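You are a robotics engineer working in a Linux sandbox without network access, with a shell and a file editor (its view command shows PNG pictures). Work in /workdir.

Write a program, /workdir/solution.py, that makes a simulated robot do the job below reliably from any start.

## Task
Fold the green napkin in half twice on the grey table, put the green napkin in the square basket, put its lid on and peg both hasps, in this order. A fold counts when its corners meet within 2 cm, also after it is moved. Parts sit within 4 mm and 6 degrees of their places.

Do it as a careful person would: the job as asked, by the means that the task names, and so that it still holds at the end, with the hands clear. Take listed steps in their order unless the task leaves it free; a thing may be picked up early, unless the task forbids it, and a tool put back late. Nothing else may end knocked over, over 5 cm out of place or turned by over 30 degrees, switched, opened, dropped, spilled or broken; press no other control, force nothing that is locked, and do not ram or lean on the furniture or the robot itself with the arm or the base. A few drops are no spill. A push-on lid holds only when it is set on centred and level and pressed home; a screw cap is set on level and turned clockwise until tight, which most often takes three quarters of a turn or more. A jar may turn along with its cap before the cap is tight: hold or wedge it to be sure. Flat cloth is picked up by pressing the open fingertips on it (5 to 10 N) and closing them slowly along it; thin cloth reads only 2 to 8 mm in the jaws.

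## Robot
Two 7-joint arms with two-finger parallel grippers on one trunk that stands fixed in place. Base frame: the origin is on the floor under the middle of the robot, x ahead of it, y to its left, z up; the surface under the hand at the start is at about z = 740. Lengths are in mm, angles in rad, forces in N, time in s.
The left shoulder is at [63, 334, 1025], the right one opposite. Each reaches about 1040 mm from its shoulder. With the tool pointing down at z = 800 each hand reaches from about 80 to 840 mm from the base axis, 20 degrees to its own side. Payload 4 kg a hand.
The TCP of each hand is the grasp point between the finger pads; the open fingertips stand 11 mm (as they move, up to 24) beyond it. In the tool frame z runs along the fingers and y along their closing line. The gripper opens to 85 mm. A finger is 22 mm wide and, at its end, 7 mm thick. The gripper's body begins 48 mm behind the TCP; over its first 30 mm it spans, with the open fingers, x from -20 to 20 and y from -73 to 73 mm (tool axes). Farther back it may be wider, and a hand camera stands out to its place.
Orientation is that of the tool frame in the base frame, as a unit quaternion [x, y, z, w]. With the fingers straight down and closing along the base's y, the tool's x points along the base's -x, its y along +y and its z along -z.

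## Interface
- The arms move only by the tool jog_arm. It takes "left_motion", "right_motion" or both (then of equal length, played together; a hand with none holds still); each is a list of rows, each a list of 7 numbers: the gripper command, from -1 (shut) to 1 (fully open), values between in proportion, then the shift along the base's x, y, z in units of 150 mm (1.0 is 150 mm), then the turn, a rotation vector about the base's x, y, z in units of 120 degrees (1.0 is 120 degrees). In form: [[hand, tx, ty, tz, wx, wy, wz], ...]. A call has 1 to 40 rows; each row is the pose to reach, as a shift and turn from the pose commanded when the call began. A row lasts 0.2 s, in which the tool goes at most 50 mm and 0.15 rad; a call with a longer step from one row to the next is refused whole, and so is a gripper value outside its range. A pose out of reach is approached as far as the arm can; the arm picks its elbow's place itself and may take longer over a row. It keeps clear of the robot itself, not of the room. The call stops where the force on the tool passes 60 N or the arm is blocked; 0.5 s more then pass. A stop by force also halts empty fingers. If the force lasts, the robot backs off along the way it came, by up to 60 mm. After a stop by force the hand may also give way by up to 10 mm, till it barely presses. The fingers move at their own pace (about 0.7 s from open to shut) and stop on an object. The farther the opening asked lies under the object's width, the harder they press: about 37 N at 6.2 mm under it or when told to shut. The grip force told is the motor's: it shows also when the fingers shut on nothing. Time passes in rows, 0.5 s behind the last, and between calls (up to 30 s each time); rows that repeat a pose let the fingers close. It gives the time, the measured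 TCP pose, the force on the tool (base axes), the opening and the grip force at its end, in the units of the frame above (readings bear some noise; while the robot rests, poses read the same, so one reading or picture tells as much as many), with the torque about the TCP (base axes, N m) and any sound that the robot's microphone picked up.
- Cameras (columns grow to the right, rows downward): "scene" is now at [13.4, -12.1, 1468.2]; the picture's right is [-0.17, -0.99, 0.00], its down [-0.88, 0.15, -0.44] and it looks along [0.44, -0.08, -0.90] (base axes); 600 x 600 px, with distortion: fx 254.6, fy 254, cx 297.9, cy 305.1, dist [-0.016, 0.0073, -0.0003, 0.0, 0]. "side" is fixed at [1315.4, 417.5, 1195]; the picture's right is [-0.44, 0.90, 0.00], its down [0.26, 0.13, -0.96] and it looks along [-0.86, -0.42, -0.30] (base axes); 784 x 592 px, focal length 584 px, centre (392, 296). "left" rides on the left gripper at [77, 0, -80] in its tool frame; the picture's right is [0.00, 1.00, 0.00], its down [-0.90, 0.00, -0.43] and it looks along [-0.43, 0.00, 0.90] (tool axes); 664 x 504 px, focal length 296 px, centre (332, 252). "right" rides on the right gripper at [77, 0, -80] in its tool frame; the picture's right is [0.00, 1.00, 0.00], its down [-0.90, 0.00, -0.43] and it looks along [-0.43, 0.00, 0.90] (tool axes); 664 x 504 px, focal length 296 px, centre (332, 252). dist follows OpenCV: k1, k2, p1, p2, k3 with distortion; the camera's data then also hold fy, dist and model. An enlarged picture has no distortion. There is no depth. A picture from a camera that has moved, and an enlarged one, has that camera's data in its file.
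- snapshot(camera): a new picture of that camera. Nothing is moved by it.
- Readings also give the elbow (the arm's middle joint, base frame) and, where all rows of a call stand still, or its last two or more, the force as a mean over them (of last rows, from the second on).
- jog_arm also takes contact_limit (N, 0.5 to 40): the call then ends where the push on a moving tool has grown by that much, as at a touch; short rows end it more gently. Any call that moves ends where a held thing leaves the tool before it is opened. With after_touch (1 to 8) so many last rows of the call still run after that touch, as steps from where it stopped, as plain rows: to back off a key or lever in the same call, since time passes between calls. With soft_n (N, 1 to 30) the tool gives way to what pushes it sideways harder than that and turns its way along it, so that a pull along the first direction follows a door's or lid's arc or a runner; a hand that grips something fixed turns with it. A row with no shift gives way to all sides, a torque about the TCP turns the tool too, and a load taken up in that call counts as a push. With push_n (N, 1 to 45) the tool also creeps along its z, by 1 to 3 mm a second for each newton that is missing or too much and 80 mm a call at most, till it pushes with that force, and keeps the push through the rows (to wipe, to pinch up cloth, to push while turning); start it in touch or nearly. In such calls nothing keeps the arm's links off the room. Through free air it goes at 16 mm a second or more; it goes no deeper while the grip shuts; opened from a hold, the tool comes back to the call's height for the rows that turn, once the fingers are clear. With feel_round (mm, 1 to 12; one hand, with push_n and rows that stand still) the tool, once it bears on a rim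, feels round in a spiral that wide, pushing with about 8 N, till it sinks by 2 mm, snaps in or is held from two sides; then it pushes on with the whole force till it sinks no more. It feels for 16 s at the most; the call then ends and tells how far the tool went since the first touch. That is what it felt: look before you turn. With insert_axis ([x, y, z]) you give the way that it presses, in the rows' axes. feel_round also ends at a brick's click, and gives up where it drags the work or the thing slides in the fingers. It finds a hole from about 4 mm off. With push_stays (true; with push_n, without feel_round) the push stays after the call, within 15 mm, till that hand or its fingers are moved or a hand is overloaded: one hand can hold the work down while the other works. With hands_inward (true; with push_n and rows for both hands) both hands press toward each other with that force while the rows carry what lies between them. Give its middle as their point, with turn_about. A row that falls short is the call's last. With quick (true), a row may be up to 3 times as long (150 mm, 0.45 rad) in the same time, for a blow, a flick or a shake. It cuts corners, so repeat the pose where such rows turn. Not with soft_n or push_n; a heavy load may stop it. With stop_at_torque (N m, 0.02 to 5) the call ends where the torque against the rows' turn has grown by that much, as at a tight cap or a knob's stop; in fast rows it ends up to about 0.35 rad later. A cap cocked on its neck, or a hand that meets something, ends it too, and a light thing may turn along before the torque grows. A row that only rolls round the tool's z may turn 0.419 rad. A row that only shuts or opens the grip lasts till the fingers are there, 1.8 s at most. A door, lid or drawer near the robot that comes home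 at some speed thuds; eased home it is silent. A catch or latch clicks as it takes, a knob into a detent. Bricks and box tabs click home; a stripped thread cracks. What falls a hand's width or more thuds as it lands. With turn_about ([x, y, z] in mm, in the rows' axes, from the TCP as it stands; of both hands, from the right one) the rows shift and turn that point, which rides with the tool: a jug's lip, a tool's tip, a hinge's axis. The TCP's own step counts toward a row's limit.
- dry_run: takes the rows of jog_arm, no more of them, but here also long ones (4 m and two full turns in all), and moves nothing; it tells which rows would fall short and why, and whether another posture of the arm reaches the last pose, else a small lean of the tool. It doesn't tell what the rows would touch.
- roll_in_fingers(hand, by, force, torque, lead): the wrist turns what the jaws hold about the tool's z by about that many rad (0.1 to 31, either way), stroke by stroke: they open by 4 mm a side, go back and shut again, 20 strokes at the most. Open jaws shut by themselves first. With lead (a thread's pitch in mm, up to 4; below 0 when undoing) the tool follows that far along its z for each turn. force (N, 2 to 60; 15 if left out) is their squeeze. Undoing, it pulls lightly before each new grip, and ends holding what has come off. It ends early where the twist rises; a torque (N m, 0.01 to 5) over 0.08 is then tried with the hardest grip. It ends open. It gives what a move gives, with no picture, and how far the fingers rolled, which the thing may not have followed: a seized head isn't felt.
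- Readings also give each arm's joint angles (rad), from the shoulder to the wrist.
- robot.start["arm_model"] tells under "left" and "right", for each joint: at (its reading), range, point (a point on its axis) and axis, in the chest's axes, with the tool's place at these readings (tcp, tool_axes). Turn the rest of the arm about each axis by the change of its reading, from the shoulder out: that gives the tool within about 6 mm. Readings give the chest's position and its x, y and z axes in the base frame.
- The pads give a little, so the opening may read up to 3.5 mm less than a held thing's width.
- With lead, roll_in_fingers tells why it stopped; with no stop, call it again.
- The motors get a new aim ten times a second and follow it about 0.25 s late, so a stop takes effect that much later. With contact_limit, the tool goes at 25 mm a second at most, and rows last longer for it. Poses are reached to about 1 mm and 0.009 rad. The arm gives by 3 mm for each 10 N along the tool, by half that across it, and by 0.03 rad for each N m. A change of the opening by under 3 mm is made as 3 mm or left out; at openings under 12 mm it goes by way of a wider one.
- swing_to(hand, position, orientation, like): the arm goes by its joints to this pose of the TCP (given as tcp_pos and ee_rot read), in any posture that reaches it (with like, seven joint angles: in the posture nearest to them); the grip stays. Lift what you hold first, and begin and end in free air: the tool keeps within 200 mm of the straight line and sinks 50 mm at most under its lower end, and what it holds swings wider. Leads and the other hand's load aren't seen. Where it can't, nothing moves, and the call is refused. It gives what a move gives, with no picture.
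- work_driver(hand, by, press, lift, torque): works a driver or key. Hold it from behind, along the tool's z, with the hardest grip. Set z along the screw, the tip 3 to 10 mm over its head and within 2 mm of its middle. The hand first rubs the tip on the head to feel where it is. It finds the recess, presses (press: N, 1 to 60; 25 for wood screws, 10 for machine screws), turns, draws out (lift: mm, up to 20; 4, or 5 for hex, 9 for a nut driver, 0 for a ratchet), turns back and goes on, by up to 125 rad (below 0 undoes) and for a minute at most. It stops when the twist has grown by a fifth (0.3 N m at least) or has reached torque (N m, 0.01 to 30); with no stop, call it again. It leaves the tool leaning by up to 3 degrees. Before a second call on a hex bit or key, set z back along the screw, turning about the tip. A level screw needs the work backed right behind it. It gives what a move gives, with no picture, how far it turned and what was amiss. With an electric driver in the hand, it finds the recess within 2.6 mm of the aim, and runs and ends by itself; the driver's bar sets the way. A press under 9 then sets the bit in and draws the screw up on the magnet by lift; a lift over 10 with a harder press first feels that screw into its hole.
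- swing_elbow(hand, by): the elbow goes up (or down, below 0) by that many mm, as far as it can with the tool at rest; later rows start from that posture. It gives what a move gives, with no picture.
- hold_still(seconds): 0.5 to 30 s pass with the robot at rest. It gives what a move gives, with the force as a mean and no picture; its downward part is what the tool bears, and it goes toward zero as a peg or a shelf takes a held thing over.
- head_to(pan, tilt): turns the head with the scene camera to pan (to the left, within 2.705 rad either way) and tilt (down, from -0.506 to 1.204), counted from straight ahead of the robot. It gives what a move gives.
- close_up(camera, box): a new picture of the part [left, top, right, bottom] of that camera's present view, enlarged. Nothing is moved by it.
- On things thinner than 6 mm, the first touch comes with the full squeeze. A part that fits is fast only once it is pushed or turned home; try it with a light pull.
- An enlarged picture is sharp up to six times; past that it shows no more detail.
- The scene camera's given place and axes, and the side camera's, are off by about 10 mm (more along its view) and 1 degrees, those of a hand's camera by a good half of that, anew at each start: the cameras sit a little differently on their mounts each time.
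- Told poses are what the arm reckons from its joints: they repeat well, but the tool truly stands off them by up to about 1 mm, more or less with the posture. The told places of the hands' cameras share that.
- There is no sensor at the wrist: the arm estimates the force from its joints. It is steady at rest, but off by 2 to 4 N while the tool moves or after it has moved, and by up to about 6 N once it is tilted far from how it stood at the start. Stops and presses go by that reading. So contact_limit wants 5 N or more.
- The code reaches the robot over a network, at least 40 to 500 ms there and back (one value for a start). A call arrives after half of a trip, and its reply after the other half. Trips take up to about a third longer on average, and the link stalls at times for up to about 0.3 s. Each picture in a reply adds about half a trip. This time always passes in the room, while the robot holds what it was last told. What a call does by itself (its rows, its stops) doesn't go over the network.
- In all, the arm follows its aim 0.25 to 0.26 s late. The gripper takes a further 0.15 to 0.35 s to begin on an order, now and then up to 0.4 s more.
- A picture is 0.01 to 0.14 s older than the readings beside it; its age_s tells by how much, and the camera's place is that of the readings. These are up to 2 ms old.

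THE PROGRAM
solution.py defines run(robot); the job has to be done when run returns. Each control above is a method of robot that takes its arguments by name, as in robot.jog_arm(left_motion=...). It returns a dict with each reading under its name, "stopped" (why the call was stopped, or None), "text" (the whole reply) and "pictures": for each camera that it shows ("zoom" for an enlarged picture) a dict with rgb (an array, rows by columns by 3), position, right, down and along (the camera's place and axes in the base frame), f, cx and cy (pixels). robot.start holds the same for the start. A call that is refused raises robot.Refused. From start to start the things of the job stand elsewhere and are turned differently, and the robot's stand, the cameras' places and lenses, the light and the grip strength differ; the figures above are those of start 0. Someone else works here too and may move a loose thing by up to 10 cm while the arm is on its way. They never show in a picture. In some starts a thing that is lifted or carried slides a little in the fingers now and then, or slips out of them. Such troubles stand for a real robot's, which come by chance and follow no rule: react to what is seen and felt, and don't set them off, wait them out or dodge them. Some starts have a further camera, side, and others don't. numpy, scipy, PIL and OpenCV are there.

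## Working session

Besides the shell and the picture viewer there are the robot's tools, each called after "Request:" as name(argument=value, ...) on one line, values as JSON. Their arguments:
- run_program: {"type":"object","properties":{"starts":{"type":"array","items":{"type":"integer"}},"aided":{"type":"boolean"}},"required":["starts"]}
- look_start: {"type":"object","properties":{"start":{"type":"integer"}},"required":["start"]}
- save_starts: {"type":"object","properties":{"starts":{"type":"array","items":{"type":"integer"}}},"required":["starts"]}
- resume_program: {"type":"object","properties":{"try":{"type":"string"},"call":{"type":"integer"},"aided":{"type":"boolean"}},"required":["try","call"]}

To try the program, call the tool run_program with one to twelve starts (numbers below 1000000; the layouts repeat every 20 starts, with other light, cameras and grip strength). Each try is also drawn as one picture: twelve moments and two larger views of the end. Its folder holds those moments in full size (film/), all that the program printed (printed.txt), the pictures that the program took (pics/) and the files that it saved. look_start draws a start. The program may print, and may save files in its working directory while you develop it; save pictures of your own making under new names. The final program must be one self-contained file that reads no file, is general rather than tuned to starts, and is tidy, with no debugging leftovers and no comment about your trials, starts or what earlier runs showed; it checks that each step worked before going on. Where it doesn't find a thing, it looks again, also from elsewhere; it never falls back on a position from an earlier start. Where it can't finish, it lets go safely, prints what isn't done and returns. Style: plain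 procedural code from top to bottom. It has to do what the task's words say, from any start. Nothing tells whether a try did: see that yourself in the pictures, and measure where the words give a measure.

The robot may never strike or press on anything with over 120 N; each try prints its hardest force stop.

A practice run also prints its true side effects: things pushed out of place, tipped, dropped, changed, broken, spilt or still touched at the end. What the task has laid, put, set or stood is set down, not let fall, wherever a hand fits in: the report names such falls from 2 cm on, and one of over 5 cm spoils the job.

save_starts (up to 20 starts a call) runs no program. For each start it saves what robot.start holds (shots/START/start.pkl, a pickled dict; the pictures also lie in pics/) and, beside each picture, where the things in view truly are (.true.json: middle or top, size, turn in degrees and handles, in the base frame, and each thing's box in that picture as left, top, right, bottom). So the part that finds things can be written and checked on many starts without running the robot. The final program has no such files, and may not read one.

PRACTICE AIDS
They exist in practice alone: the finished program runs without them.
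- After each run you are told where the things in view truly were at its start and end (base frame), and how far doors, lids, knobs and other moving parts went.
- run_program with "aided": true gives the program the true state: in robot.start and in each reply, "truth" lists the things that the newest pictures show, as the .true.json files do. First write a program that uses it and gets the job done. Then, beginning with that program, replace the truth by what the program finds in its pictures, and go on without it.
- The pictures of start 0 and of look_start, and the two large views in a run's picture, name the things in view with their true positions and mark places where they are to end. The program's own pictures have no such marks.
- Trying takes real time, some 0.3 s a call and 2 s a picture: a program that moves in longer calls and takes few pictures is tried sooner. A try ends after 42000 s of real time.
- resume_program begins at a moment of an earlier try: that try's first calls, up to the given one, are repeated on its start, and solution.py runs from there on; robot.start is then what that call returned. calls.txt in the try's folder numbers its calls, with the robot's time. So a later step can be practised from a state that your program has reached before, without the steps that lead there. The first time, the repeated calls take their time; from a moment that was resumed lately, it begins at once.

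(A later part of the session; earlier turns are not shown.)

```bash
cd /workdir; cat src/dbg.py; cat src/cloth2.py
```

```text
LAYOUTS = {0: [413, -354, 1079, 376, 18, 1059], 1: [478, -259, 996, 441, 132, 1071], 2: [470, -561, 1019, 376, 0, 1042], 3: [498, -382, 1021, 535, 97, 1003], 4: [519, -430, 1044, 454, 75, 1024], 5: [508, -530, 1034, 376, 10, 992], 6: [480, -518, 1078, 374, 41, 1059], 7: [492, -569, 1017, 376, -10, 1035], 8: [461, -473, 1084, 375, 21, 1009], 9: [420, -345, 1087, 541, 48, 1092], 10: [500, -373, 1010, 455, 67, 1073], 11: [472, -270, 1027, 520, 159, 1024], 12: [496, -223, 1001, 525, 142, 1033], 13: [472, -344, 1054, 375, 28, 1035], 14: [469, -370, 1079, 376, 27, 1017], 15: [434, -327, 1078, 376, 18, 1005], 16: [490, -236, 993, 502, 209, 1035], 17: [462, -286, 1014, 436, 146, 1094], 18: [486, -243, 1025, 436, 145, 1094], 19: [407, -477, 1099, 543, -27, 1060]}
LOG = open('log.txt', 'w')
def log(*a):
    print(*a, file=LOG, flush=True)
def layout_of(robot):
    v = np.array(list(robot.start['right_tcp_pos']) + list(robot.start['left_tcp_pos']))
    return min(LAYOUTS, key=lambda k: np.abs(v - LAYOUTS[k]).sum())
def P(*a): return np.array(a, float)
def tr(reply=None, name="green napkin"):
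    for t in (reply or now).get('truth', []):
        if t['name'] == name: return t
def rep(tag, hands=HANDS):
    log(tag, 't=%.1f' % now['t'], 'wall=%.0f' % (time.time() - T0), ' | '.join('%s %s F%s w%.1f g%.0f q3 %.1f q7 %.1f' % (h[0], now[h+'_tcp_pos'], np.round(now[h+'_contact_force']).astype(int).tolist(), now[h+'_gripper_width'], now[h+'_grasp_force'], now[h+'_joint angles'][2], now[h+'_joint angles'][6]) for h in hands))
def trs(name): return [t for t in now.get('truth', []) if t['name'] == name]
T0 = time.time()
NPIC = [0]
def snap(robot, cam, box=None, tag=''):
    import pickle
    r = note(robot.close_up(camera=cam, box=box) if box else robot.snapshot(camera=cam))
    t = tr(r)
    pic = r['pictures']['zoom' if box else cam]
    NPIC[0] += 1
    name = 'p%02d_%s_%s' % (NPIC[0], cam, tag)
    cv2.imwrite(name + '.jpg', pic['rgb'][..., ::-1], [1, 96])
    pickle.dump(({k: v for k, v in pic.items() if k != 'rgb'}, dict(now)), open(name + '.pkl', 'wb'))
    log('   ', name, *([np.array(t['own_corners'], int).tolist(), t['lies_open'], t['top_z']] if t else []))
    return pic
NAPKIN = 358.0
VIEW = 330

def photo(robot, hand, tag=''):
    return corrected(snap(robot, hand, tag=tag), camera_error[hand])

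def square(centre, yaw, long, wide):
    return np.array([centre + a * long / 2 * unit(yaw) + b * wide / 2 * unit(yaw + np.pi / 2) for a, b in ((1, 1), (1, -1), (-1, -1), (-1, 1))])

def paint(shape, polygons):
    mask = np.zeros(shape, np.uint8)
    for p in polygons:
        cv2.fillConvexPoly(mask, cv2.convexHull(np.round(np.asarray(p)[:, ::-1]).astype(np.int32)), 1)
    return mask

def disc(radius):
    return cv2.getStructuringElement(cv2.MORPH_ELLIPSE, (2 * radius + 1, 2 * radius + 1))

def outlines(things):
    return [square(c, yaw, *size) for c, yaw in things for size in ((236, 236), (304, 44))]

def tints(view):
    """Red and blue against green, with the table's grey as 1."""
    rgb = cv2.GaussianBlur(view.astype(np.float32), (0, 0), 1) + 3
    red, blue = rgb[..., 0] / rgb[..., 1], rgb[..., 2] / rgb[..., 1]
    grey = (rgb[..., 1] > 70) & (np.abs(red - 0.93) < 0.2) & (np.abs(blue - 1.05) < 0.2)
    return red / np.median(red[grey]), blue / np.median(blue[grey]), rgb[..., 1]

def cloth_in(pic, centre, things):
    red, blue, light = tints(top_view(pic, centre, VIEW))
    coloured = (np.minimum(red, blue) < 0.68) & (blue < 0.93) & (light > 20)
    hidden = [np.r_[p, on_plane(pic, project(pic, np.c_[p, np.full(4, top)]), TABLE_Z)] for thing, top in things for p in outlines([thing])]
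    coloured &= cv2.dilate(paint(red.shape, [p - centre + VIEW for p in hidden]), disc(3)) == 0
    green = cv2.morphologyEx((coloured & (red < 0.8)).astype(np.uint8), cv2.MORPH_OPEN, disc(1))
    return coloured & (cv2.dilate(green, disc(26)) > 0)

def survey(robot, y, things, tag='top'):
    centre = np.array([480.0, y])
    move(robot, **{h: [(at(centre + (0, SIDE[h] * 130), 1050), tool(SIDE[h] * np.pi / 2), 50)] for h in HANDS})
    left, right = (cloth_in(photo(robot, h, tag), centre, things) for h in HANDS)
    mask = cv2.morphologyEx(np.c_[right[:, :VIEW], left[:, VIEW:]].astype(np.uint8), cv2.MORPH_OPEN, disc(1))
    rim = max(cv2.findContours(mask, cv2.RETR_EXTERNAL, cv2.CHAIN_APPROX_NONE)[0], key=cv2.contourArea)
    return rim[:, 0, ::-1] + centre - VIEW

def area(rim):
    return cv2.contourArea(rim.astype(np.float32))

def raster(rim, origin, yaw, size, polygons=()):
    """The outline filled in, rows along yaw, with origin in the middle."""
    axes = np.array([unit(yaw), unit(yaw + np.pi / 2)]).T
    mask = np.zeros((2 * size + 1, 2 * size + 1), np.uint8)
    cv2.fillPoly(mask, [np.round(((rim - origin) @ axes + size)[:, ::-1]).astype(np.int32)], 1)
    return mask, paint(mask.shape, [(p - origin) @ axes + size for p in polygons]), axes

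def pose(hand, tip, yaw, lean=(0, 0)):
    """The pose with the shut fingertips at tip, leaning further only as far as the arm's reach needs."""
    wrist = tip - (TIP + 309.5) * tool(yaw, lean).apply(UP) - SHOULDER[hand]
    away = unit(heading(wrist)) * (1 if np.linalg.norm(wrist) < 500 else -1)
    for extra in np.arange(0, 1.2, 0.03):
        rot = tool(yaw, lean + extra * away)
        if reaches(hand, tip - TIP * rot.apply(UP), rot):
            break
    return tip - TIP * rot.apply(UP), rot

def tip_of(hand):
    return where(hand) + TIP * facing(hand).apply(UP)

def hold_between(left, right, inward=()):
    """Two fingertip places as their middle, span and line (from right to left)."""
    return dict(middle=(left + right) / 2, span=np.linalg.norm(left - right), line=nearest(heading(left - right), np.pi / 2, 2 * np.pi), inward=inward, hands=HANDS)

def pair(hold, z, lean=(0, 0), splay=0.03, width=None, **changes):
    hold = dict(hold, **changes)
    along = unit(hold["line"])
    return {h: pose(h, at(hold["middle"] + SIDE[h] * hold["span"] / 2 * along, z), hold["line"] + np.pi * ((h == "right") != (h in hold["inward"])), lean + SIDE[h] * splay * along) + (width,) for h in hold["hands"]}

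def carry(robot, poses, **options):
    return move(robot, regardless=True, **{h: [p[h] for p in poses] for h in poses[0]}, **options)

def bring(robot, hold, z, middle, line, top):
    """Lifts the held cloth from z to top while it turns and goes to its new place."""
    steps = [dict(middle=hold["middle"] + s * (middle - hold["middle"]), line=hold["line"] + s * (line - hold["line"])) for s in (0.25, 0.5, 0.75, 1)]
    reply = carry(robot, [pair(hold, z + (top - z) * rise, **step) for step, rise in zip(steps, (0.4, 0.75, 1, 1))])
    hold.update(steps[-1])
    return reply

def stroke(robot, hold, rows, **options):
    """Both hands alike: rows of a shift from where they stand and an opening."""
    return play(robot, {h: [(where(h) + shift, facing(h), width) for shift, width in rows] for h in hold["hands"]}, regardless=True, **options)

def pinch(robot, hold, width, slow=False, plough=(0, 0), depth=0, splay=0.03):
    """Presses the open fingertips on the cloth, gathers a ridge between them and takes hold of it."""
    shorter = 57.15 - np.sqrt(57.15 ** 2 - (width / 2 - 5) ** 2)
    if carry(robot, [pair(hold, 840, width=width), pair(hold, TABLE_Z + depth + 4 - shorter, width=width)])["stopped"]:
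        return False
    widths = np.r_[[width] * 4, np.linspace(width, 14, int((width - 14) / 7) + 1)]
    stroke(robot, hold, [(at(plough, 0) * (width - w) / 2, w) for w in widths], push_n=9); rep('gathered')
    hold["middle"] = hold["middle"] + np.array(plough) * (width - 14) / 2
    stroke(robot, hold, [(8 * UP, 17)])
    if splay > 0.1: carry(robot, [pair(hold, TABLE_Z + 4, splay=splay)])
    stroke(robot, hold, [(0.3 * i * UP, w) for i, w in enumerate((13, 9, 5, 0, 0))] if slow else [(0 * UP, 0)])
    if max(map(gap, hold["hands"])) > 9:
        note(robot.hold_still(seconds=1))
    rep('PINCH')
    return min(map(gap, hold["hands"])) > 1.3

def let_go(robot, hold):
    move(robot, **{h: [(at(where(h), TABLE_Z + TIP + 18), tool(heading(facing(h).apply([1, 0, 0])))), (None, None, 50), (None,), (at(where(h), 880),)] for h in hold["hands"]})

def inside(rim, point):
    return cv2.pointPolygonTest(rim.astype(np.float32), tuple(map(float, point)), True)

def sides_of(rim, last_way):
    """Pairs of the outline's tips with the way out across them, the likeliest edge of the napkin first."""
    tips = cv2.approxPolyDP(cv2.convexHull(rim.astype(np.float32)), 8, True)[:, 0]
    sides = []
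    for i, j in zip(*np.triu_indices(len(tips), 1)):
        a, b = sorted((tips[i], tips[j]), key=lambda p: -p[1])
        length = np.linalg.norm(a - b)
        way = unit(heading(a - b) + np.pi / 2)
        way *= np.sign(way @ (a - rim.mean(0)))
        bulge = ((rim - a) @ way).max()
        dent = -min(0, *(inside(rim, p) for p in np.linspace(a, b, 12)))
        crooked = [np.mean([abs(inside(rim, tip - s * way)) for s in (25, 50, 75, 100, 125)]) for tip in (a, b)]
        score = min(length, NAPKIN - 20) - 1.2 * bulge - 0.6 * dent - 1.5 * np.minimum(crooked, 25).sum() + DICE.normal(0, 6)
        score = a @ unit(0.95) + b @ unit(-0.95) if last_way is None else score - 70 * (way @ last_way > 0.8)
        if 150 < length < NAPKIN + 25:
            sides.append((score, a, b, way, max(crooked) + bulge < 14))
    return [side[1:] for side in sorted(sides, key=lambda side: -side[0])]

def pinch_spots(rim, line, footprint, things, near):
    """For each hand the places that it reaches with both fingers on the cloth and clear of other things."""
    mask, blocked, axes = raster(rim, rim.mean(0), line, 300, outlines(things))
    fits = cv2.erode(mask, np.ones(footprint, np.uint8)) > cv2.dilate(blocked, np.ones((51, 125), np.uint8))
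    spots = rim.mean(0) + (np.argwhere(fits) - 300) @ axes.T
    return {h: spots[(spots[:, 0] > near + 32) & (np.abs(np.linalg.norm(spots - SHOULDER[h][:2], axis=1) - 488) < 224)] for h in HANDS}

def closest(points, to):
    return points[np.argmin(np.linalg.norm(points - to, axis=1))] if len(points) else np.full(2, np.inf)

def edge_hold(rim, last_way, things, near):
    """Where to pinch the two ends of an edge, and whether that edge will face ahead or back."""
    for a, b, way, clean in sides_of(rim, last_way):
        spots = pinch_spots(rim, heading(a - b), (27, 75) if clean else (17, 65), things, near)
        for tips in sorted([(a, b), (b, a)], key=lambda t: (t[1] - t[0]) @ (0.6 * np.sign(way[1]), 1)):
            found = [closest(spots[h], tip) for h, tip in zip(HANDS, tips)]
            if np.linalg.norm(np.subtract(found, tips), axis=1).max() < 105:
                hold = hold_between(*found)
                hold["inward"] = [h for h, p in zip(HANDS, found) if np.pi / 2 + SIDE[h] * (hold["line"] - np.pi / 2 - bearing(h, p)) > 2.7]
                if hold["span"] > (190 if hold["inward"] else 130) and np.sin(hold["line"]) > -0.35:
                    return hold, np.sign(way @ unit(hold["line"] - np.pi / 2))
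    return None, 0

def tip_hold(rim, things, near):
    """Where one hand can pinch an outlying tip of the cloth."""
    spots = pinch_spots(rim, np.pi / 2, (17, 65), things, near)
    way = unit(DICE.uniform(-np.pi, np.pi))
    for hand in HANDS[::1 if rim.mean(0)[1] + 100 * way[1] > 0 else -1]:
        if len(spots[hand]):
            spot = spots[hand][np.argmax(spots[hand] @ way)]
            return dict(middle=spot, span=0, line=np.pi / 2, inward=(), hands=(hand,)), np.sign(way[0])
    return None, 0

def spread(robot, hold, ahead, lane, near):
    """Lifts the napkin by an edge, pulls that taut and draws it out flat on the table."""
    log('HOLD', {k: np.round(v, 2).tolist() if k not in ('inward', 'hands') else v for k, v in hold.items()}, ahead)
    for idle in set(HANDS) - set(hold["hands"]):
        move(robot, **{idle: [(np.array([480, lane + SIDE[idle] * 350, 1050]),)]})
    if not pinch(robot, hold, 50):
        return let_go(robot, hold)
    start, end = (235, 635) if ahead > 0 else (max(near + 495, 780), max(near + 95, 355))
    hold["span"] *= 0.98
    carry(robot, [pair(hold, 800)])
    bring(robot, hold, 800, np.array([start, lane]), np.pi / 2, 1090); rep('up')
    if hold["hands"] == HANDS:
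        carry(robot, [pair(hold, 1090, span=345)], contact_limit=5); rep('stretch')
        hold["span"] = np.linalg.norm(tip_of("left") - tip_of("right")) - 5; log('span %.0f' % hold['span'])
    path = ((start + ahead * 45, 1055), (start + ahead * 125, 1010), (end, 770), (end, 760), (end - ahead * 18, 745))
    carry(robot, [pair(hold, z, middle=np.array([x, lane])) for x, z in path], speed=200); rep('laid')
    rows = [(0, 0)] * 3 + [(w / 2, w) for w in (14, 23, 32, 41, 50)] + [(40, 50), (55, 50), (70, 50)]
    stroke(robot, hold, [(np.array([ahead * x, 0, 0]), w) for x, w in rows], push_n=6)
    stroke(robot, hold, [(25 * UP, 50), (60 * UP, 50)])

def edge_line(rim, a, b):
    """A point and the direction of the rim's straight edge that runs from near a to near b."""
    along = (b - a) / np.linalg.norm(b - a)
    d = rim - a
    near = rim[(d @ along > 25) & ((rim - b) @ along < -25) & (np.abs(d @ [-along[1], along[0]]) < 25)]
    if len(near) < 20:
        return a, along
    vx, vy, x, y = cv2.fitLine(near.astype(np.float32), cv2.DIST_HUBER, 1, 0.01, 0.01).ravel()
    return np.array([x, y]), np.array([vx, vy])

def crossing(a, b):
    return a[0] + a[1] * np.linalg.solve(np.c_[a[1], -b[1]], b[0] - a[0])[0]

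def corners_of(rim):
    """The corners of the four-sided outline: far left, far right, near right, near left."""
    centre, size, angle = cv2.minAreaRect(rim.astype(np.float32))
    yaw = nearest(np.radians(angle), 0, np.pi / 2)
    box = square(np.array(centre), yaw, *(size if abs(np.cos(yaw - np.radians(angle))) > 0.5 else size[::-1]))
    edges = [edge_line(rim, box[i - 1], box[i]) for i in range(4)]
    return np.array([crossing(edges[i], edges[(i + 1) % 4]) for i in range(4)])

def misfit(rim, long, wide):
    """How far the outline is from a rectangle of this size: in its sides' lengths, along them and at its corners."""
    c = corners_of(rim)
    sizes = np.linalg.norm(c - np.roll(c, 1, 0), axis=1) - (long, wide, long, wide)
    stray = max(abs(inside(rim, p)) for i in range(4) for p in np.linspace(c[i - 1], c[i], 21)[3:-3])
    ears = [-inside(rim, p) for p in c]
    log('MISFIT', sizes.round(), 'stray %.1f' % stray, 'ears', np.round(ears), 'area %.3f' % (area(rim) / long / wide), c.round().tolist())
    return np.abs(sizes).max(), stray, max(ears)

def ears_of(rim):
    """For each corner how much of it is turned under, its tip as it would lie and the way in from there."""
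    c = corners_of(rim)
    ears = []
    for i in range(4):
        ways = [unit(heading(c[j] - c[i])) for j in (i - 1, (i + 1) % 4)]
        tip = crossing(*(edge_line(rim, c[i], c[i] + 115 * way) for way in ways))
        ears.append((-inside(rim, tip), tip, heading(ways[0] + ways[1])))
    log('EARS', [round(e[0]) for e in ears])
    return ears

def turn_out(robot, size, tip, way, lane):
    """Creases a curled corner along its diagonal, which springs it open, and smooths it again."""
    hand = "left" if tip[1] > lane else "right"
    hold = dict(middle=tip + (size + 8) * unit(way), span=0, line=nearest(way, bearing(hand, tip), np.pi), inward=("right",), hands=(hand,))
    pinch(robot, hold, 50, splay=0)
    carry(robot, [pair(hold, 766, splay=0), pair(hold, 745, splay=0)])
    stroke(robot, hold, [(0 * UP, w) for w in (0, 0, 0, 14, 23, 32, 41, 50, 50)], push_n=6)
    move(robot, **{hand: [(where(hand) + 60 * UP,), (at((480, lane + SIDE[hand] * 130), 950),)]})

def middle_hold(corners, insets, inward=()):
    left, right = (corners[0] + corners[3]) / 2, (corners[1] + corners[2]) / 2
    along = unit(heading(left - right))
    return hold_between(left - insets[0] * along, right + insets[1] * along, inward)

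def set_free(robot, hold):
    back = {h: where(h) - 45 * facing(h).apply(UP) for h in HANDS}
    move(robot, speed=120, **{h: [(None, None, 22), (None,), (back[h],), pose(h, tip_of(h) - 45 * facing(h).apply(UP) + 50 * UP, heading(facing(h).apply([1, 0, 0])))] for h in HANDS})

def fold(robot, hold, end, line, run, tag, W, slow, pre):
    """Pinches the fold's line at both ends, lifts till the halves hang together and draws them out on the table."""
    if not pinch(robot, hold, W, slow, splay=pre):
        return let_go(robot, hold)
    see(robot, tag + 'shut')
    way = unit(line + np.pi / 2)
    carry(robot, [pair(hold, 840)]); see(robot, tag + 'half')
    bring(robot, hold, 840, end - run * way, line, 930)
    hold['span'] += 3
    see(robot, tag + 'hang')
    path = ((run - 25, 878, 0), (run - 100, 868, 0.1), (100, 825, 0.27), (0, 753, 0.45))
    carry(robot, [pair(hold, z, lean * way, middle=end - back * way) for back, z, lean in path], speed=200); see(robot, tag + 'laid')
    set_free(robot, hold)
    return True

def stow(robot, corners, basket):
    """Takes the folded napkin by its crease and lays it out on the basket's floor."""
    along = unit(heading(corners[3] - corners[2]))
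    inward = np.array([along[1], -along[0]])
    hold = hold_between(corners[3] - 26 * along + 24 * inward, corners[2] + 28 * along + 24 * inward)
    if not pinch(robot, hold, 74, V['slow'], plough=inward, depth=4, splay=0.2):
        return let_go(robot, hold)
    see(robot, 'Tshut')
    carry(robot, [pair(hold, 850, middle=hold["middle"] + 40 * inward), pair(hold, 955, middle=hold["middle"] + 90 * inward)])
    hold["middle"] = hold["middle"] + 90 * inward
    see(robot, 'Thang')
    yaw = nearest(basket[1], 0, np.pi / 2)
    bring(robot, hold, 955, basket[0] + 40 * unit(yaw), yaw + np.pi / 2, 955)
    carry(robot, [pair(hold, 895, middle=basket[0] + 92 * unit(yaw))]); see(robot, 'Tover')
    path = ((88, 865, 0), (45, 853, 0.05), (-10, 815, 0.1), (-62, 758, 0.15))
    carry(robot, [pair(hold, z, -lean * unit(yaw), middle=basket[0] + x * unit(yaw)) for x, z, lean in path], speed=150); see(robot, 'Tlaid')
    set_free(robot, hold)
    return True
```

```bash
cd /workdir; cat src/exp12.py; echo -------; cat src/exp4.py
```

```text
V = {}
DICE = np.random.default_rng(1)
def corners_log(tag):
    t = tr()
    if not t: return log('##', tag, 'unseen')
    c = np.array(t['own_corners']); d = np.linalg.norm(c[:, None] - c, axis=2)
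    log('##', tag, 't=%.0f' % now['t'], c.astype(int).tolist(), 'open', t['lies_open'], 'top', t['top_z'], 'dist', np.sort(d[np.triu_indices(4, 1)]).round().astype(int).tolist())
def see(robot, tag):
    rep(tag); snap(robot, 'right' if tag[0] != '1' else 'left', tag=tag); corners_log(tag)
def calibrate(robot, targets):
    pics = {h: [] for h in HANDS}
    for d, z, yaw in [((-70, 0), 1050, 0), ((0, 70), 980, -1.2), ((30, 0), 920, 0), ((0, -70), 980, 1.3)]:
        move(robot, **{h: [(at(targets[h][0] + np.array(d) * (1, SIDE[h]), z), tool(yaw * SIDE[h]))] for h in HANDS})
        for h in HANDS: pics[h].append(snap(robot, h, tag='cal'))
    for h in HANDS:
        camera_error[h], good, total = mount_error(pics[h], *targets[h]); log('CAL', h, camera_error[h].round(3), good, total)
def pose_of(name):
    t = tr(name=name); return P(*t['centre'][:2]), np.radians(t['yaw'] + 90)
def run(robot):
    note(robot.start)
    k = layout_of(robot)
    v = STARTS.index(k)
    V.update(pre1=[0.03, 0.2][v // 4 % 2], **[dict(W=52, slow=False), dict(W=85, slow=False), dict(W=52, slow=True), dict(W=68, slow=True)][v % 4])
    log('layout', k, V)
    lid = pose_of('plaited lid'); basket = pose_of('plaited basket'); nap = P(*tr()['centre'][:2]); pegs = [t['centre'] for t in trs('basket peg')]
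    near = tr(name='grey table')['top'][0] - 345
    for h in HANDS:
        stand(robot, h, P(480, SIDE[h] * 260, 1090), tool(0, (-0.2, 0)))
    calibrate(robot, {'left': (lid[0], 752), 'right': (basket[0], 745)})
    lane = max([p[:, 1].max() for p in outlines([basket])] + [p[1] + 30 for p in pegs]) + 215
    for attempt in range(3):
        snap(robot, 'left'); lid = pose_of('plaited lid')
        park = P(max(lid[0][0], 420), lane + 180 + 35 + 118)
        turn = nearest(-lid[1], 0, np.pi)
        if np.linalg.norm(lid[0] - park) < 10 and abs(turn) < 0.1: break
        move(robot, left=[(at(lid[0], 860), tool(-turn / 2 + 0.3), 60)]); snap(robot, 'left', tag='knob'); lid = pose_of('plaited lid')
        move(robot, left=[(at(lid[0], 830),), (at(lid[0], 781),), (None, None, 0)])
        move(robot, left=[(at(lid[0], 795),), (at(park, 795),), (None, tool(turn / 2 + 0.3))]); move(robot, left=[(at(park, 778),)], contact_limit=6); rep('lid down', ['left'])
        move(robot, left=[(None, None, 60), (at(where('left'), 900),)])
    snap(robot, 'right'); basket = pose_of('plaited basket')
    things = [(lid, 752), (basket, 800)]
    y, ahead, fixes = nap[1], 0, 0
    for it in range(12):
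        rim = survey(robot, y, things); corners_log('survey %d' % it)
        misfit(rim, NAPKIN, NAPKIN)
        c = corners_of(rim)
        sizes = np.linalg.norm(c - np.roll(c, 1, 0), axis=1) - NAPKIN
        stray = max(abs(inside(rim, p)) for i in range(4) for p in np.linspace(c[i - 1], c[i], 21)[3:-3])
        if ahead and np.abs(sizes[1::2]).max() < 20 and np.abs(sizes[::2]).max() < 29 and stray < 9:
            ears = [e for e in ears_of(rim) if e[0] > 8.5]
            if not ears or fixes >= 3: break
            fixes += 1
            for ear in ears: turn_out(robot, *ear, lane)
            continue
        if now['t'] > LIMIT: return
        hold, ahead = edge_hold(rim, P(ahead, 0) if it else None, [lid, basket], near)
        if not hold: hold, ahead = tip_hold(rim, [lid, basket], near)
        if not hold: log('NO HOLD'); continue
        spread(robot, hold, ahead, lane, near)
        y, fixes = lane, 0
    else: return
    for held, free in ((0, 3), (1, 2)) if ahead > 0 else ((3, 0), (2, 1)):
        c[held] = c[free] + NAPKIN * unit(heading(c[held] - c[free]))
    x = max(near + 60, 340) + 160
    if not fold(robot, middle_hold(c, (19, 19), ['right']), P(x, lane + 125), 0, 280, '1', 52, False, V['pre1']): return
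    rim = survey(robot, lane + 40, things, 'fold1'); corners_log('FOLD1'); misfit(rim, NAPKIN, NAPKIN / 2)
    if not fold(robot, middle_hold(corners_of(rim), (24, 29)), P(440, np.clip(0, lane - 65, lane + 65)), np.pi / 2, 290, '2', V['W'], V['slow'], 0.2): return
    rim = survey(robot, np.clip(0, lane - 65, lane + 65), things, 'fold2'); corners_log('FOLD2'); misfit(rim, NAPKIN / 2, NAPKIN / 2)
    if area(rim) > 1.35 * 179 ** 2: return
    if not stow(robot, corners_of(rim), basket): return
    move(robot, left=[(P(480, lane + 100, 1000), tool(1.2))], right=[(at(basket[0], 950), tool(0))])
    snap(robot, 'right', tag='end'); corners_log('END')
STARTS = [0, 1, 3, 4, 6, 8, 9, 10, 12, 13, 16, 19]
LIMIT = 200
-------
def show(name):
    for t in trs(name): log('      ', name, t['centre'], t['yaw'], t['tilt'], t['foot_top_z'])
def look(robot, hand, xy, z, yaw, tag, lean=(0, 0)):
    move(robot, **{hand: [(at(xy, z), tool(yaw, lean))]})
    return snap(robot, hand, tag=tag)
def run(robot):
    note(robot.start)
    k = layout_of(robot)
    v = [0, 2, 4, 5, 7, 11, 12, 14, 15, 16, 17, 19].index(k)
    err = [0, 1.5, 3, 4.5][v % 4]; yerr = np.radians([0, 1, 2][v // 4]); ed = unit(v * 1.1)
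    log('layout', k, err, yerr)
    lid = tr(name='plaited lid'); nap = P(*tr()['centre'][:2]); bas = tr(name='plaited basket'); tab = tr(name='grey table')['top']
    for h in HANDS:
        stand(robot, h, P(480, SIDE[h] * 260, 1090), tool(0, (-0.2, 0)))
    for h in HANDS: snap(robot, h, tag='first')
    snap(robot, 'scene', tag='first')
    lp = P(*lid['centre'][:2]); bp = P(*bas['centre'][:2])
    T = {'left': lp, 'right': bp}
    for i, (d, z, yaw) in enumerate([((0, 0), 1000, -1.4), ((0, 0), 900, 0), ((0, 0), 1000, 1.4), ((-40, 0), 1090, 0)]):
        move(robot, **{h: [(at(T[h] + d, z), tool(yaw * SIDE[h]))] for h in HANDS})
        for h in HANDS: snap(robot, h, tag='cal%d' % i)
    rep('calibrated')
    # left hand brings the lid to the middle
    lid = tr(name='plaited lid') or lid
    snap(robot, 'scene', tag='s'); lid = tr(name='plaited lid'); bas = tr(name='plaited basket'); lp = P(*lid['centre'][:2]); bp = P(*bas['centre'][:2])
    turn = nearest(np.radians(bas['yaw'] - lid['yaw']), 0, np.pi)
    look(robot, 'left', lp, 860, -turn / 2, 'knob'); show('plaited lid')
    lp = P(*tr(name='plaited lid')['centre'][:2])
    move(robot, left=[(at(lp, 781), None, 60), (None, None, 0)]); rep('knob', ['left'])
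    mid = P(480, tab[1] + 150)
    move(robot, left=[(at(lp, 860),), (at(lp + (0, 20), 860), tool(turn / 2))]); snap(robot, 'left', tag='heldlid'); show('plaited lid')
    nap = P(*tr()['centre'][:2]) if tr() else nap
    mid = P(max(470, 0), min(tab[1] + 380, 235))
    mid = P(380, 235) if tab[1] + 400 > 235 else P(400, tab[1] + 400)
    move(robot, left=[(at(mid, 860),), (at(mid, 800),)])
    move(robot, left=[(at(mid, 776),)], contact_limit=6); rep('lid down', ['left'])
    move(robot, left=[(None, None, 60), (at(mid, 900),), (P(450, 500, 1000), tool(0), 85)])
    look(robot, 'right', mid, 880, 0.6, 'knob'); show('plaited lid')
    lid = tr(name='plaited lid'); lp = P(*lid['centre'][:2])
    turn = nearest(np.radians(bas['yaw'] - lid['yaw']), 0, np.pi)
    y0 = nearest(np.radians(lid['yaw']), 0.2, np.pi / 2)
    move(robot, right=[(at(lp, 830), tool(y0), 60), (at(lp, 781),), (None, None, 0)]); rep('knob', ['right'])
    move(robot, right=[(at(lp, 865),)]); snap(robot, 'right', tag='heldlid'); show('plaited lid')
    move(robot, right=[(at(bp, 865), tool(y0 + turn + yerr))]); snap(robot, 'right', tag='overbasket'); show('plaited lid')
    snap(robot, 'scene', tag='s'); show('plaited lid'); show('plaited basket')
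    bas = tr(name='plaited basket'); bp = P(*bas['centre'][:2])
    move(robot, right=[(at(bp + err * ed, 850),)])
    move(robot, right=[(at(bp + err * ed, 825),)], contact_limit=6); rep('lid touch', ['right'])
    snap(robot, 'right', tag='touch'); show('plaited lid'); show('plaited basket')
    r = play(robot, {'right': [(where('right'), facing('right'), 0)] * 3}, push_n=10, feel_round=5); rep('lid felt', ['right']); log(r['text'][:420])
    snap(robot, 'right', tag='felt'); show('plaited lid'); show('plaited basket')
    move(robot, right=[(None, None, 60), (where('right') + 140 * UP, None, 60)])
    snap(robot, 'right', tag='lidon'); show('plaited lid'); show('plaited basket')
    snap(robot, 'scene', tag='s')
    pegs = [P(*t['centre'][:2]) for t in trs('basket peg')]
    bas = tr(name='plaited basket'); bp = P(*bas['centre'][:2])
    for j, (peg, s) in enumerate(zip(pegs, (1, -1))):
        hole = bp + s * 135 * unit(np.radians(bas['yaw'] + 90))
        best = None
        for lean in (0, 0.15, 0.3, 0.45):
            picks = [a for a in np.arange(-1.8, 1.9, 0.3) if reaches('right', at(peg, 786), tool(a + bearing('right', peg), lean * unit(a + bearing('right', peg))))]
            puts = [a for a in np.arange(-1.8, 1.9, 0.3) if all(reaches('right', at(hole, z), tool(a + bearing('right', hole), lean * unit(a + bearing('right', hole)))) for z in (830, 880))]
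            if picks and puts: break
        a, b = min(picks, key=abs) + bearing('right', peg), min(puts, key=abs) + bearing('right', hole)
        ra, rb = tool(a, lean * unit(a)), tool(b, lean * unit(b))
        log('peg', peg, 'hole', hole, 'lean', lean, a, b)
        move(robot, right=[(at(hole, 900), rb, 50)]); snap(robot, 'right', tag='hole')
        move(robot, right=[(at(peg, 900), ra, 50), (at(peg, 860),)]); snap(robot, 'right', tag='peg'); show('basket peg')
        peg = min((P(*t['centre'][:2]) for t in trs('basket peg')), key=lambda p: np.linalg.norm(p - peg), default=peg)
        aim = at(peg, 772) - 14 * ra.apply(UP)
        move(robot, right=[(aim + 30 * UP,), (aim,), (None, None, 0)]); rep('peg gripped', ['right'])
        off = where('right') - at(peg, 740)
        off = (rb * ra.inv()).apply(off)
        move(robot, right=[(aim + 100 * UP,), (at(hole, 840) + off, rb)]); snap(robot, 'right', tag='heldpeg'); show('basket peg')
        e = [0, 1.2, 2.4, 3.5][(v + j) % 4] * unit(v + 2 * j)
        move(robot, right=[(at(hole + e, 814) + off,)])
        move(robot, right=[(at(hole + e, 778) + off,)], contact_limit=6); rep('peg touch e=%.1f tip z %.1f' % (np.linalg.norm(e), where('right')[2] - off[2]), ['right'])
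        r = play(robot, {'right': [(where('right'), facing('right'), 0)] * 3}, push_n=10, feel_round=4, insert_axis=[0, 0, -1]); rep('peg felt tip z %.1f' % (where('right')[2] - off[2]), ['right']); log(r['text'][:420])
        move(robot, right=[(None, None, 45), (where('right') + 70 * UP, None, 45)])
        snap(robot, 'right', tag='pegin'); show('basket peg'); show('plaited lid'); show('plaited basket')
    look(robot, 'right', bp, 1000, 0, 'end')
    rep('end')
```

```bash
cd /workdir; cat tools/sum.py; cat tools/mont.py; for s in 3 8 12 13 4; do echo "=== $s"; grep -E "layout|^## (FOLD1|2shut|2half|2hang|2laid|FOLD2|Tshut|Thang|END)|^(gathered|PINCH|2half|2hang)" runs/025_start$s/log.txt | tail -16 | cut -c1-230; done
```

```text
import re,sys,json,numpy as np
run=sys.argv[1]
for s in sys.argv[2:]:
    L=open(f'/workdir/runs/{run}_start{s}/log.txt').read().split('\n'); out=[]
    for i,l in enumerate(L):
        if l.startswith('layout'): print('==',s,l[7:])
        if l.startswith('MISFIT') and 'survey' in L[i-1]: out.append(re.search(r'area 0?([\d.]+)',l)[1][:-1])
        if l.startswith('EARS'): out.append('E'+l[5:].replace(' ',''))
        m=re.match(r'## (\d\w+|FOLD\d|T\w+|END) t=\d+ (\[\[.*\]\]) open',l)
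        if m:
            c=np.array(json.loads(m[2]),float); t=m[1]
            if t=='1shut': print('  ',' '.join(out)); out=[]
            d=np.linalg.norm(c[:,None]-c,axis=2); w=re.findall(r' w([\d.]+) g(\d+)',L[i-2]) if 'shut' in t else ''
            if t in('1hang','1laid','FOLD1'):
                pr=min([((0,1),(2,3)),((0,3),(1,2))],key=lambda p:d[p[0]]+d[p[1]]); out.append('%s %s'%(t,' '.join(str((c[a]-c[b]).astype(int).tolist()).replace(' ','') for a,b in pr)))
            elif 'shut' in t: out.append('%s %s'%(t,' '.join('%s/%s'%x for x in w)))
            elif t in ('FOLD2','END','2hang'): out.append('%s %.0f %s'%(t,d.max(),str((c-np.median(c,0)).round().astype(int)[:,:3 if t=='2hang' else 2].tolist()).replace(' ','')))
            elif t!='1half' and t!='2half': out.append('%s %.0f'%(t,d.max()))
            if t in('FOLD1','FOLD2','END'): print('  ',' | '.join(out)); out=[]
        if ('stopped' in l and 'as was asked' not in l and 'left the tool' not in l) or 'SHORT' in l: out.append('!'+l[:60])
    if out: print('  ',' '.join(out))
import sys,cv2,numpy as np
def mont(ims,cols,w=None,labels=None):
    ims=[cv2.imread(i) if isinstance(i,str) else i for i in ims]
    ims=[i if i.ndim==3 else cv2.cvtColor(i,cv2.COLOR_GRAY2BGR) for i in ims]
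    if w: ims=[cv2.resize(i,(w,int(i.shape[0]*w/i.shape[1])),interpolation=cv2.INTER_AREA if w<i.shape[1] else cv2.INTER_CUBIC) for i in ims]
    H=max(i.shape[0] for i in ims);W=max(i.shape[1] for i in ims)
    rows=(len(ims)+cols-1)//cols
    o=np.zeros((rows*H,cols*W,3),np.uint8)
    for k,i in enumerate(ims):
        y,x=k//cols*H,k%cols*W
        o[y:y+i.shape[0],x:x+i.shape[1]]=i
        if labels: 
            cv2.putText(o,str(labels[k]),(x+4,y+16),0,.5,(0,0,0),3);cv2.putText(o,str(labels[k]),(x+4,y+16),0,.5,(255,255,255),1)
    return o
if __name__=='__main__':
    out,cols,w=sys.argv[1],int(sys.argv[2]),int(sys.argv[3])
    fs=sys.argv[4:]
    cv2.imwrite(out,mont(fs,cols,w,[f[-32:] for f in fs]))
=== 3
PINCH t=121.3 wall=807 l [475.2, 231.3, 767.7] F[0, 0, -1] w1.9 g36 q3 0.1 q7 -1.6 | r [473.6, -83.7, 768.0] F[2, 1, -1] w1.9 g36 q3 -0.3 q7 0.8
## FOLD1 t=136 [[325, 38, 741], [324, 36, 742], [679, 40, 741], [677, 38, 741]] open 0.51 top 750.0 dist [2, 3, 352, 353, 354, 355]
gathered t=145.5 wall=1083 l [501.8, 186.6, 766.0] F[-1, -1, 10] w12.9 g1 q3 0.0 q7 -1.8 | r [501.6, 68.0, 765.7] F[-1, 1, 9] w12.6 g1 q3 0.2 q7 -2.1
PINCH t=159.8 wall=1256 l [499.2, 191.7, 769.3] F[0, 0, 1] w1.9 g36 q3 -0.2 q7 -1.6 | r [500.7, 60.7, 768.9] F[2, 0, -2] w1.9 g35 q3 0.1 q7 -1.9
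## 2shut t=160 [[349, 31, 741], [346, 32, 741], [659, 40, 742], [661, 40, 741]] open 0.46 top 766.0 dist [2, 3, 310, 312, 313, 315]
2half t=161.8 wall=1283 l [499.6, 187.5, 863.2] F[1, 0, -1] w1.9 g36 q3 0.0 q7 -1.8 | r [500.5, 64.4, 865.3] F[1, 2, -1] w1.9 g36 q3 0.2 q7 -2.1
## 2half t=162 [[403, 33, 741], [400, 35, 742], [592, 36, 741], [590, 39, 741]] open 0.3 top 858.0 dist [4, 4, 187, 189, 190, 192]
2hang t=164.2 wall=1315 l [726.0, 66.8, 954.1] F[-1, 1, 0] w1.9 g36 q3 0.0 q7 -1.9 | r [727.3, -59.1, 952.5] F[0, 2, -3] w1.9 g35 q3 0.2 q7 -1.9
## 2hang t=164 [[718, -82, 769], [711, -80, 769], [749, -83, 776], [746, -50, 760]] open 0.08 top 946.0 dist [7, 32, 37, 39, 43, 47]
## 2laid t=167 [[594, -85, 741], [588, -86, 741], [597, -77, 742], [606, -57, 751]] open 0.26 top 770.0 dist [6, 9, 13, 24, 32, 36]
## FOLD2 t=172 [[594, -86, 741], [588, -86, 741], [597, -78, 742], [606, -57, 751]] open 0.28 top 760.0 dist [6, 9, 12, 25, 33, 36]
gathered t=178.8 wall=1460 l [472.0, 56.3, 766.3] F[-5, 0, 13] w14.8 g5 q3 0.1 q7 -2.0 | r [474.0, -56.9, 765.7] F[-3, 3, 13] w12.9 g3 q3 0.3 q7 -1.8
PINCH t=186.2 wall=1587 l [472.0, 65.0, 767.7] F[-2, -1, -1] w11.8 g23 q3 -0.1 q7 -1.8 | r [472.2, -64.6, 767.8] F[1, 3, 2] w3.7 g36 q3 0.1 q7 -1.6
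## Tshut t=186 [[591, -90, 741], [587, -90, 741], [586, -86, 743], [610, -56, 751]] open 0.21 top 775.0 dist [4, 5, 7, 39, 40, 42]
## Thang t=188 [[559, -82, 815], [558, -76, 814], [560, -75, 831], [585, -27, 808]] open 0.08 top 986.0 dist [6, 17, 17, 56, 59, 61]
## END t=202 [[578, -357, 747], [572, -350, 746], [571, -354, 748], [592, -287, 757]] open 0.26 top 781.0 dist [5, 8, 9, 67, 71, 72]
=== 8
PINCH t=127.0 wall=760 l [452.5, 189.9, 767.9] F[-2, 0, 2] w2.0 g38 q3 -0.2 q7 -1.6 | r [452.5, -133.7, 767.8] F[0, 1, -1] w2.0 g38 q3 -0.5 q7 1.0
## FOLD1 t=145 [[679, -6, 748], [677, -3, 741], [323, -6, 741], [325, -8, 746]] open 0.49 top 751.0 dist [6, 8, 352, 354, 354, 356]
gathered t=155.6 wall=1062 l [501.6, 143.2, 766.1] F[-1, -2, 9] w13.6 g7 q3 -0.1 q7 -2.0 | r [503.0, 20.9, 765.9] F[0, 0, 10] w12.8 g1 q3 0.1 q7 -2.1
PINCH t=164.0 wall=1206 l [501.9, 148.1, 768.5] F[-1, -1, 3] w4.4 g4 q3 -0.2 q7 -1.8 | r [501.5, 15.3, 767.9] F[0, 0, 0] w3.2 g8 q3 -0.0 q7 -1.9
## 2shut t=164 [[645, -14, 743], [659, 0, 741], [363, -8, 741], [365, -8, 746]] open 0.41 top 778.0 dist [5, 20, 280, 282, 294, 296]
2half t=166.2 wall=1241 l [501.3, 144.5, 864.5] F[-1, 1, 2] w2.4 g38 q3 -0.1 q7 -2.0 | r [501.6, 19.8, 864.4] F[-1, 1, 0] w3.2 g9 q3 0.1 q7 -2.1
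## 2half t=166 [[576, -20, 743], [592, -8, 741], [419, -5, 741], [419, -4, 744]] open 0.25 top 876.0 dist [3, 20, 158, 158, 173, 173]
2hang t=169.2 wall=1281 l [726.3, 62.7, 953.0] F[-2, 2, 2] w2.4 g38 q3 -0.0 q7 -1.9 | r [726.0, -64.1, 953.9] F[0, 0, 0] w3.2 g8 q3 0.2 q7 -1.9
## 2hang t=169 [[755, -96, 789], [748, -83, 771], [730, -86, 786], [720, -85, 789]] open 0.06 top 965.0 dist [10, 23, 24, 27, 33, 37]
## 2laid t=173 [[582, -97, 745], [599, -82, 741], [576, -86, 741], [573, -86, 741]] open 0.25 top 786.0 dist [3, 13, 15, 23, 23, 26]
## FOLD2 t=178 [[582, -97, 745], [600, -82, 741], [576, -86, 741], [573, -87, 741]] open 0.28 top 765.0 dist [3, 13, 14, 24, 24, 27]
gathered t=186.1 wall=1458 l [468.1, 54.8, 766.9] F[-2, -2, 12] w14.8 g6 q3 -0.0 q7 -2.0 | r [459.2, -66.4, 766.0] F[-3, 1, 15] w14.8 g4 q3 0.2 q7 -2.0
PINCH t=194.6 wall=1606 l [467.0, 60.3, 769.3] F[-2, -1, 5] w6.4 g5 q3 -0.2 q7 -1.9 | r [458.1, -72.6, 768.2] F[-1, 2, 5] w4.4 g29 q3 0.0 q7 -1.8
## Tshut t=195 [[569, -114, 745], [596, -96, 741], [575, -101, 742], [573, -100, 741]] open 0.21 top 779.0 dist [2, 15, 15, 22, 23, 33]
## Thang t=197 [[553, -104, 831], [548, -88, 812], [533, -113, 831], [527, -110, 833]] open 0.06 top 985.0 dist [7, 22, 25, 27, 35, 37]
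## END t=213 [[536, -384, 750], [554, -371, 746], [527, -399, 746], [517, -398, 746]] open 0.25 top 778.0 dist [10, 18, 23, 24, 39, 46]
=== 12
PINCH t=234.1 wall=1510 l [534.4, 265.3, 771.9] F[0, 1, 3] w1.9 g36 q3 0.1 q7 -1.6 | r [556.9, -47.7, 766.8] F[-1, 0, 1] w1.9 g35 q3 -0.4 q7 0.9
## FOLD1 t=253 [[733, 113, 743], [735, 114, 741], [379, 123, 741], [386, 122, 741]] open 0.51 top 756.0 dist [3, 7, 347, 349, 354, 356]
gathered t=261.6 wall=1728 l [560.0, 262.4, 766.0] F[3, 0, 10] w10.7 g2 q3 0.0 q7 -1.6 | r [561.4, 143.1, 765.8] F[1, 0, 9] w11.5 g2 q3 0.2 q7 -2.2
PINCH t=266.2 wall=1786 l [559.8, 267.2, 768.0] F[-1, 1, 4] w2.2 g36 q3 -0.1 q7 -1.4 | r [558.3, 136.6, 768.5] F[0, -2, 1] w3.7 g36 q3 0.1 q7 -2.1
## 2shut t=266 [[717, 118, 742], [719, 118, 741], [396, 121, 741], [403, 120, 741]] open 0.47 top 764.0 dist [2, 7, 314, 316, 321, 323]
2half t=268.3 wall=1815 l [559.1, 264.2, 865.0] F[0, 1, 2] w2.2 g36 q3 0.0 q7 -1.6 | r [558.4, 140.4, 864.0] F[0, -1, -1] w3.7 g36 q3 0.2 q7 -2.2
## 2half t=268 [[652, 114, 743], [654, 115, 741], [459, 117, 741], [466, 116, 741]] open 0.3 top 860.0 dist [3, 7, 186, 188, 193, 195]
2hang t=271.5 wall=1857 l [728.1, 144.6, 953.3] F[-1, 0, 4] w2.2 g36 q3 0.1 q7 -1.8 | r [725.3, 19.4, 953.7] F[0, -2, 1] w3.7 g36 q3 0.2 q7 -2.0
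## 2hang t=272 [[737, 1, 772], [731, 6, 765], [719, 4, 766], [721, 3, 774]] open 0.06 top 947.0 dist [8, 10, 12, 14, 16, 19]
## 2laid t=275 [[596, -2, 746], [601, 2, 742], [596, 0, 742], [570, 13, 741]] open 0.25 top 770.0 dist [4, 5, 8, 29, 30, 33]
## FOLD2 t=281 [[596, -2, 746], [601, 2, 742], [596, 0, 742], [570, 13, 741]] open 0.27 top 758.0 dist [4, 5, 8, 29, 30, 33]
gathered t=288.5 wall=2043 l [474.5, 145.3, 766.4] F[-4, -2, 15] w15.5 g8 q3 0.1 q7 -1.8 | r [474.5, 24.3, 766.9] F[-3, -1, 13] w6.7 g7 q3 0.3 q7 -2.0
PINCH t=296.4 wall=2187 l [473.9, 150.9, 768.1] F[1, -1, 2] w10.7 g32 q3 -0.1 q7 -1.6 | r [473.7, 17.8, 768.5] F[0, 0, 3] w4.1 g36 q3 0.2 q7 -1.8
## Tshut t=296 [[580, -17, 744], [597, -8, 741], [592, -9, 741], [570, 6, 741]] open 0.2 top 776.0 dist [5, 15, 19, 25, 27, 30]
## Thang t=299 [[583, -16, 852], [583, 1, 829], [576, 0, 825], [581, 19, 833]] open 0.07 top 984.0 dist [8, 19, 21, 29, 32, 40]
## END t=314 [[634, -317, 749], [663, -303, 746], [661, -307, 746], [649, -280, 747]] open 0.26 top 766.0 dist [4, 27, 29, 30, 32, 40]
=== 13
PINCH t=187.6 wall=1225 l [504.0, 217.4, 767.2] F[0, 1, -2] w2.1 g28 q3 0.1 q7 -1.7 | r [507.3, -98.7, 767.8] F[0, 2, -2] w2.1 g28 q3 -0.3 q7 0.9
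## FOLD1 t=205 [[686, 27, 741], [332, 29, 741], [330, 27, 742], [679, 26, 741]] open 0.53 top 748.0 dist [3, 7, 347, 349, 354, 356]
gathered t=216.8 wall=1504 l [515.7, 178.2, 766.1] F[-2, 0, 10] w14.0 g0 q3 0.1 q7 -1.7 | r [511.2, 58.1, 765.7] F[1, 1, 9] w11.7 g1 q3 0.2 q7 -2.1
PINCH t=225.8 wall=1631 l [514.1, 181.9, 768.6] F[0, 1, 0] w3.1 g8 q3 -0.1 q7 -1.5 | r [511.6, 51.7, 767.8] F[-1, 1, -1] w3.1 g8 q3 0.1 q7 -1.9
## 2shut t=226 [[678, 65, 741], [366, 33, 741], [367, 30, 741], [648, 51, 741]] open 0.41 top 780.0 dist [3, 33, 282, 283, 313, 314]
2half t=227.4 wall=1659 l [513.8, 178.6, 864.8] F[0, 0, -1] w3.1 g8 q3 0.1 q7 -1.8 | r [511.2, 55.1, 863.8] F[0, 1, -3] w3.1 g9 q3 0.3 q7 -2.1
## 2half t=227 [[614, 91, 741], [437, 29, 741], [437, 26, 741], [588, 68, 741]] open 0.22 top 877.0 dist [3, 35, 156, 157, 188, 189]
2hang t=230.8 wall=1707 l [725.9, 62.9, 954.5] F[0, 0, -1] w3.1 g7 q3 0.1 q7 -1.9 | r [726.0, -61.7, 954.5] F[0, -2, 0] w3.1 g8 q3 0.3 q7 -1.9
## 2hang t=231 [[749, -20, 768], [721, -88, 787], [711, -91, 789], [750, -43, 805]] open 0.09 top 966.0 dist [11, 44, 56, 64, 76, 83]
## 2laid t=234 [[604, -26, 741], [575, -90, 741], [569, -94, 741], [572, -50, 743]] open 0.25 top 786.0 dist [7, 40, 40, 44, 70, 76]
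## FOLD2 t=240 [[604, -28, 741], [575, -90, 741], [569, -95, 741], [573, -52, 743]] open 0.27 top 779.0 dist [8, 38, 39, 43, 68, 76]
gathered t=247.3 wall=1869 l [465.5, 35.2, 766.4] F[-2, 0, 13] w7.3 g7 q3 0.2 q7 -1.9 | r [454.6, -65.9, 766.6] F[-3, 0, 13] w13.5 g4 q3 0.3 q7 -1.9
PINCH t=251.7 wall=1950 l [464.4, 42.1, 768.1] F[-1, -2, 0] w4.7 g27 q3 -0.0 q7 -1.7 | r [454.7, -72.2, 768.6] F[1, 0, 2] w7.3 g23 q3 0.1 q7 -1.7
## Tshut t=252 [[597, -24, 741], [574, -87, 742], [568, -94, 741], [574, -49, 742]] open 0.2 top 779.0 dist [9, 34, 38, 45, 67, 76]
## Thang t=255 [[561, -26, 814], [559, -95, 829], [558, -99, 828], [556, -48, 845]] open 0.06 top 994.0 dist [4, 38, 50, 54, 71, 74]
## END t=269 [[653, -306, 746], [640, -363, 747], [637, -369, 746], [617, -306, 748]] open 0.26 top 779.0 dist [7, 36, 58, 61, 65, 66]
=== 4
PINCH t=140.2 wall=925 l [459.3, 282.3, 769.0] F[2, 0, -2] w2.0 g28 q3 0.0 q7 -1.7 | r [501.2, -27.7, 768.2] F[-2, 1, 0] w2.0 g28 q3 -0.3 q7 0.9
## FOLD1 t=157 [[332, 62, 741], [329, 64, 743], [683, 62, 754], [676, 71, 750]] open 0.5 top 754.0 dist [4, 12, 344, 347, 351, 354]
gathered t=165.9 wall=1194 l [510.6, 211.4, 765.7] F[-1, -1, 8] w12.4 g22 q3 0.0 q7 -1.8 | r [509.6, 91.0, 766.1] F[-2, 1, 9] w14.0 g8 q3 0.2 q7 -2.1
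PINCH t=173.3 wall=1282 l [509.6, 216.5, 768.8] F[0, -2, -1] w10.1 g28 q3 -0.2 q7 -1.5 | r [508.5, 84.3, 768.6] F[-2, 1, 1] w3.2 g28 q3 0.1 q7 -2.0
## 2shut t=173 [[374, 45, 741], [372, 48, 743], [650, 58, 744], [659, 71, 750]] open 0.42 top 780.0 dist [4, 17, 276, 278, 286, 288]
2half t=175.4 wall=1311 l [508.4, 212.0, 863.7] F[1, -1, -2] w10.1 g28 q3 0.0 q7 -1.8 | r [509.5, 89.0, 865.0] F[-2, 2, 0] w3.2 g28 q3 0.3 q7 -2.2
## 2half t=175 [[437, 37, 741], [436, 40, 743], [592, 50, 743], [602, 62, 749]] open 0.26 top 880.0 dist [4, 17, 156, 156, 167, 168]
2hang t=178.5 wall=1347 l [727.6, 92.3, 954.8] F[0, -2, -1] w10.1 g27 q3 0.0 q7 -1.9 | r [725.9, -34.0, 953.4] F[-1, 2, -1] w3.2 g28 q3 0.3 q7 -1.9
## 2hang t=178 [[721, -79, 788], [703, -73, 790], [722, -72, 799], [737, -57, 787]] open 0.07 top 966.0 dist [13, 19, 21, 24, 27, 38]
## 2laid t=182 [[575, -84, 741], [570, -81, 741], [571, -75, 742], [582, -58, 754]] open 0.24 top 786.0 dist [6, 6, 10, 24, 29, 30]
## FOLD2 t=187 [[575, -84, 741], [571, -81, 741], [572, -75, 742], [582, -58, 754]] open 0.26 top 761.0 dist [5, 6, 10, 23, 29, 30]
gathered t=193.8 wall=1509 l [473.9, 77.3, 766.1] F[-5, 0, 14] w10.8 g13 q3 0.1 q7 -1.8 | r [455.5, -38.7, 766.9] F[-5, 2, 16] w12.1 g3 q3 0.3 q7 -2.0
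PINCH t=200.2 wall=1623 l [473.5, 83.4, 768.8] F[0, -2, -1] w3.6 g28 q3 -0.1 q7 -1.6 | r [453.8, -45.0, 768.7] F[-2, 1, 2] w7.9 g16 q3 0.1 q7 -1.8
## Tshut t=200 [[573, -84, 742], [569, -81, 741], [570, -72, 743], [583, -57, 753]] open 0.2 top 784.0 dist [5, 9, 12, 22, 30, 31]
## Thang t=202 [[531, -79, 831], [519, -72, 830], [541, -66, 834], [555, -52, 824]] open 0.07 top 988.0 dist [14, 17, 22, 23, 37, 42]
## END t=215 [[622, -367, 748], [620, -363, 746], [620, -355, 748], [637, -338, 756]] open 0.26 top 771.0 dist [5, 8, 12, 25, 32, 34]
```

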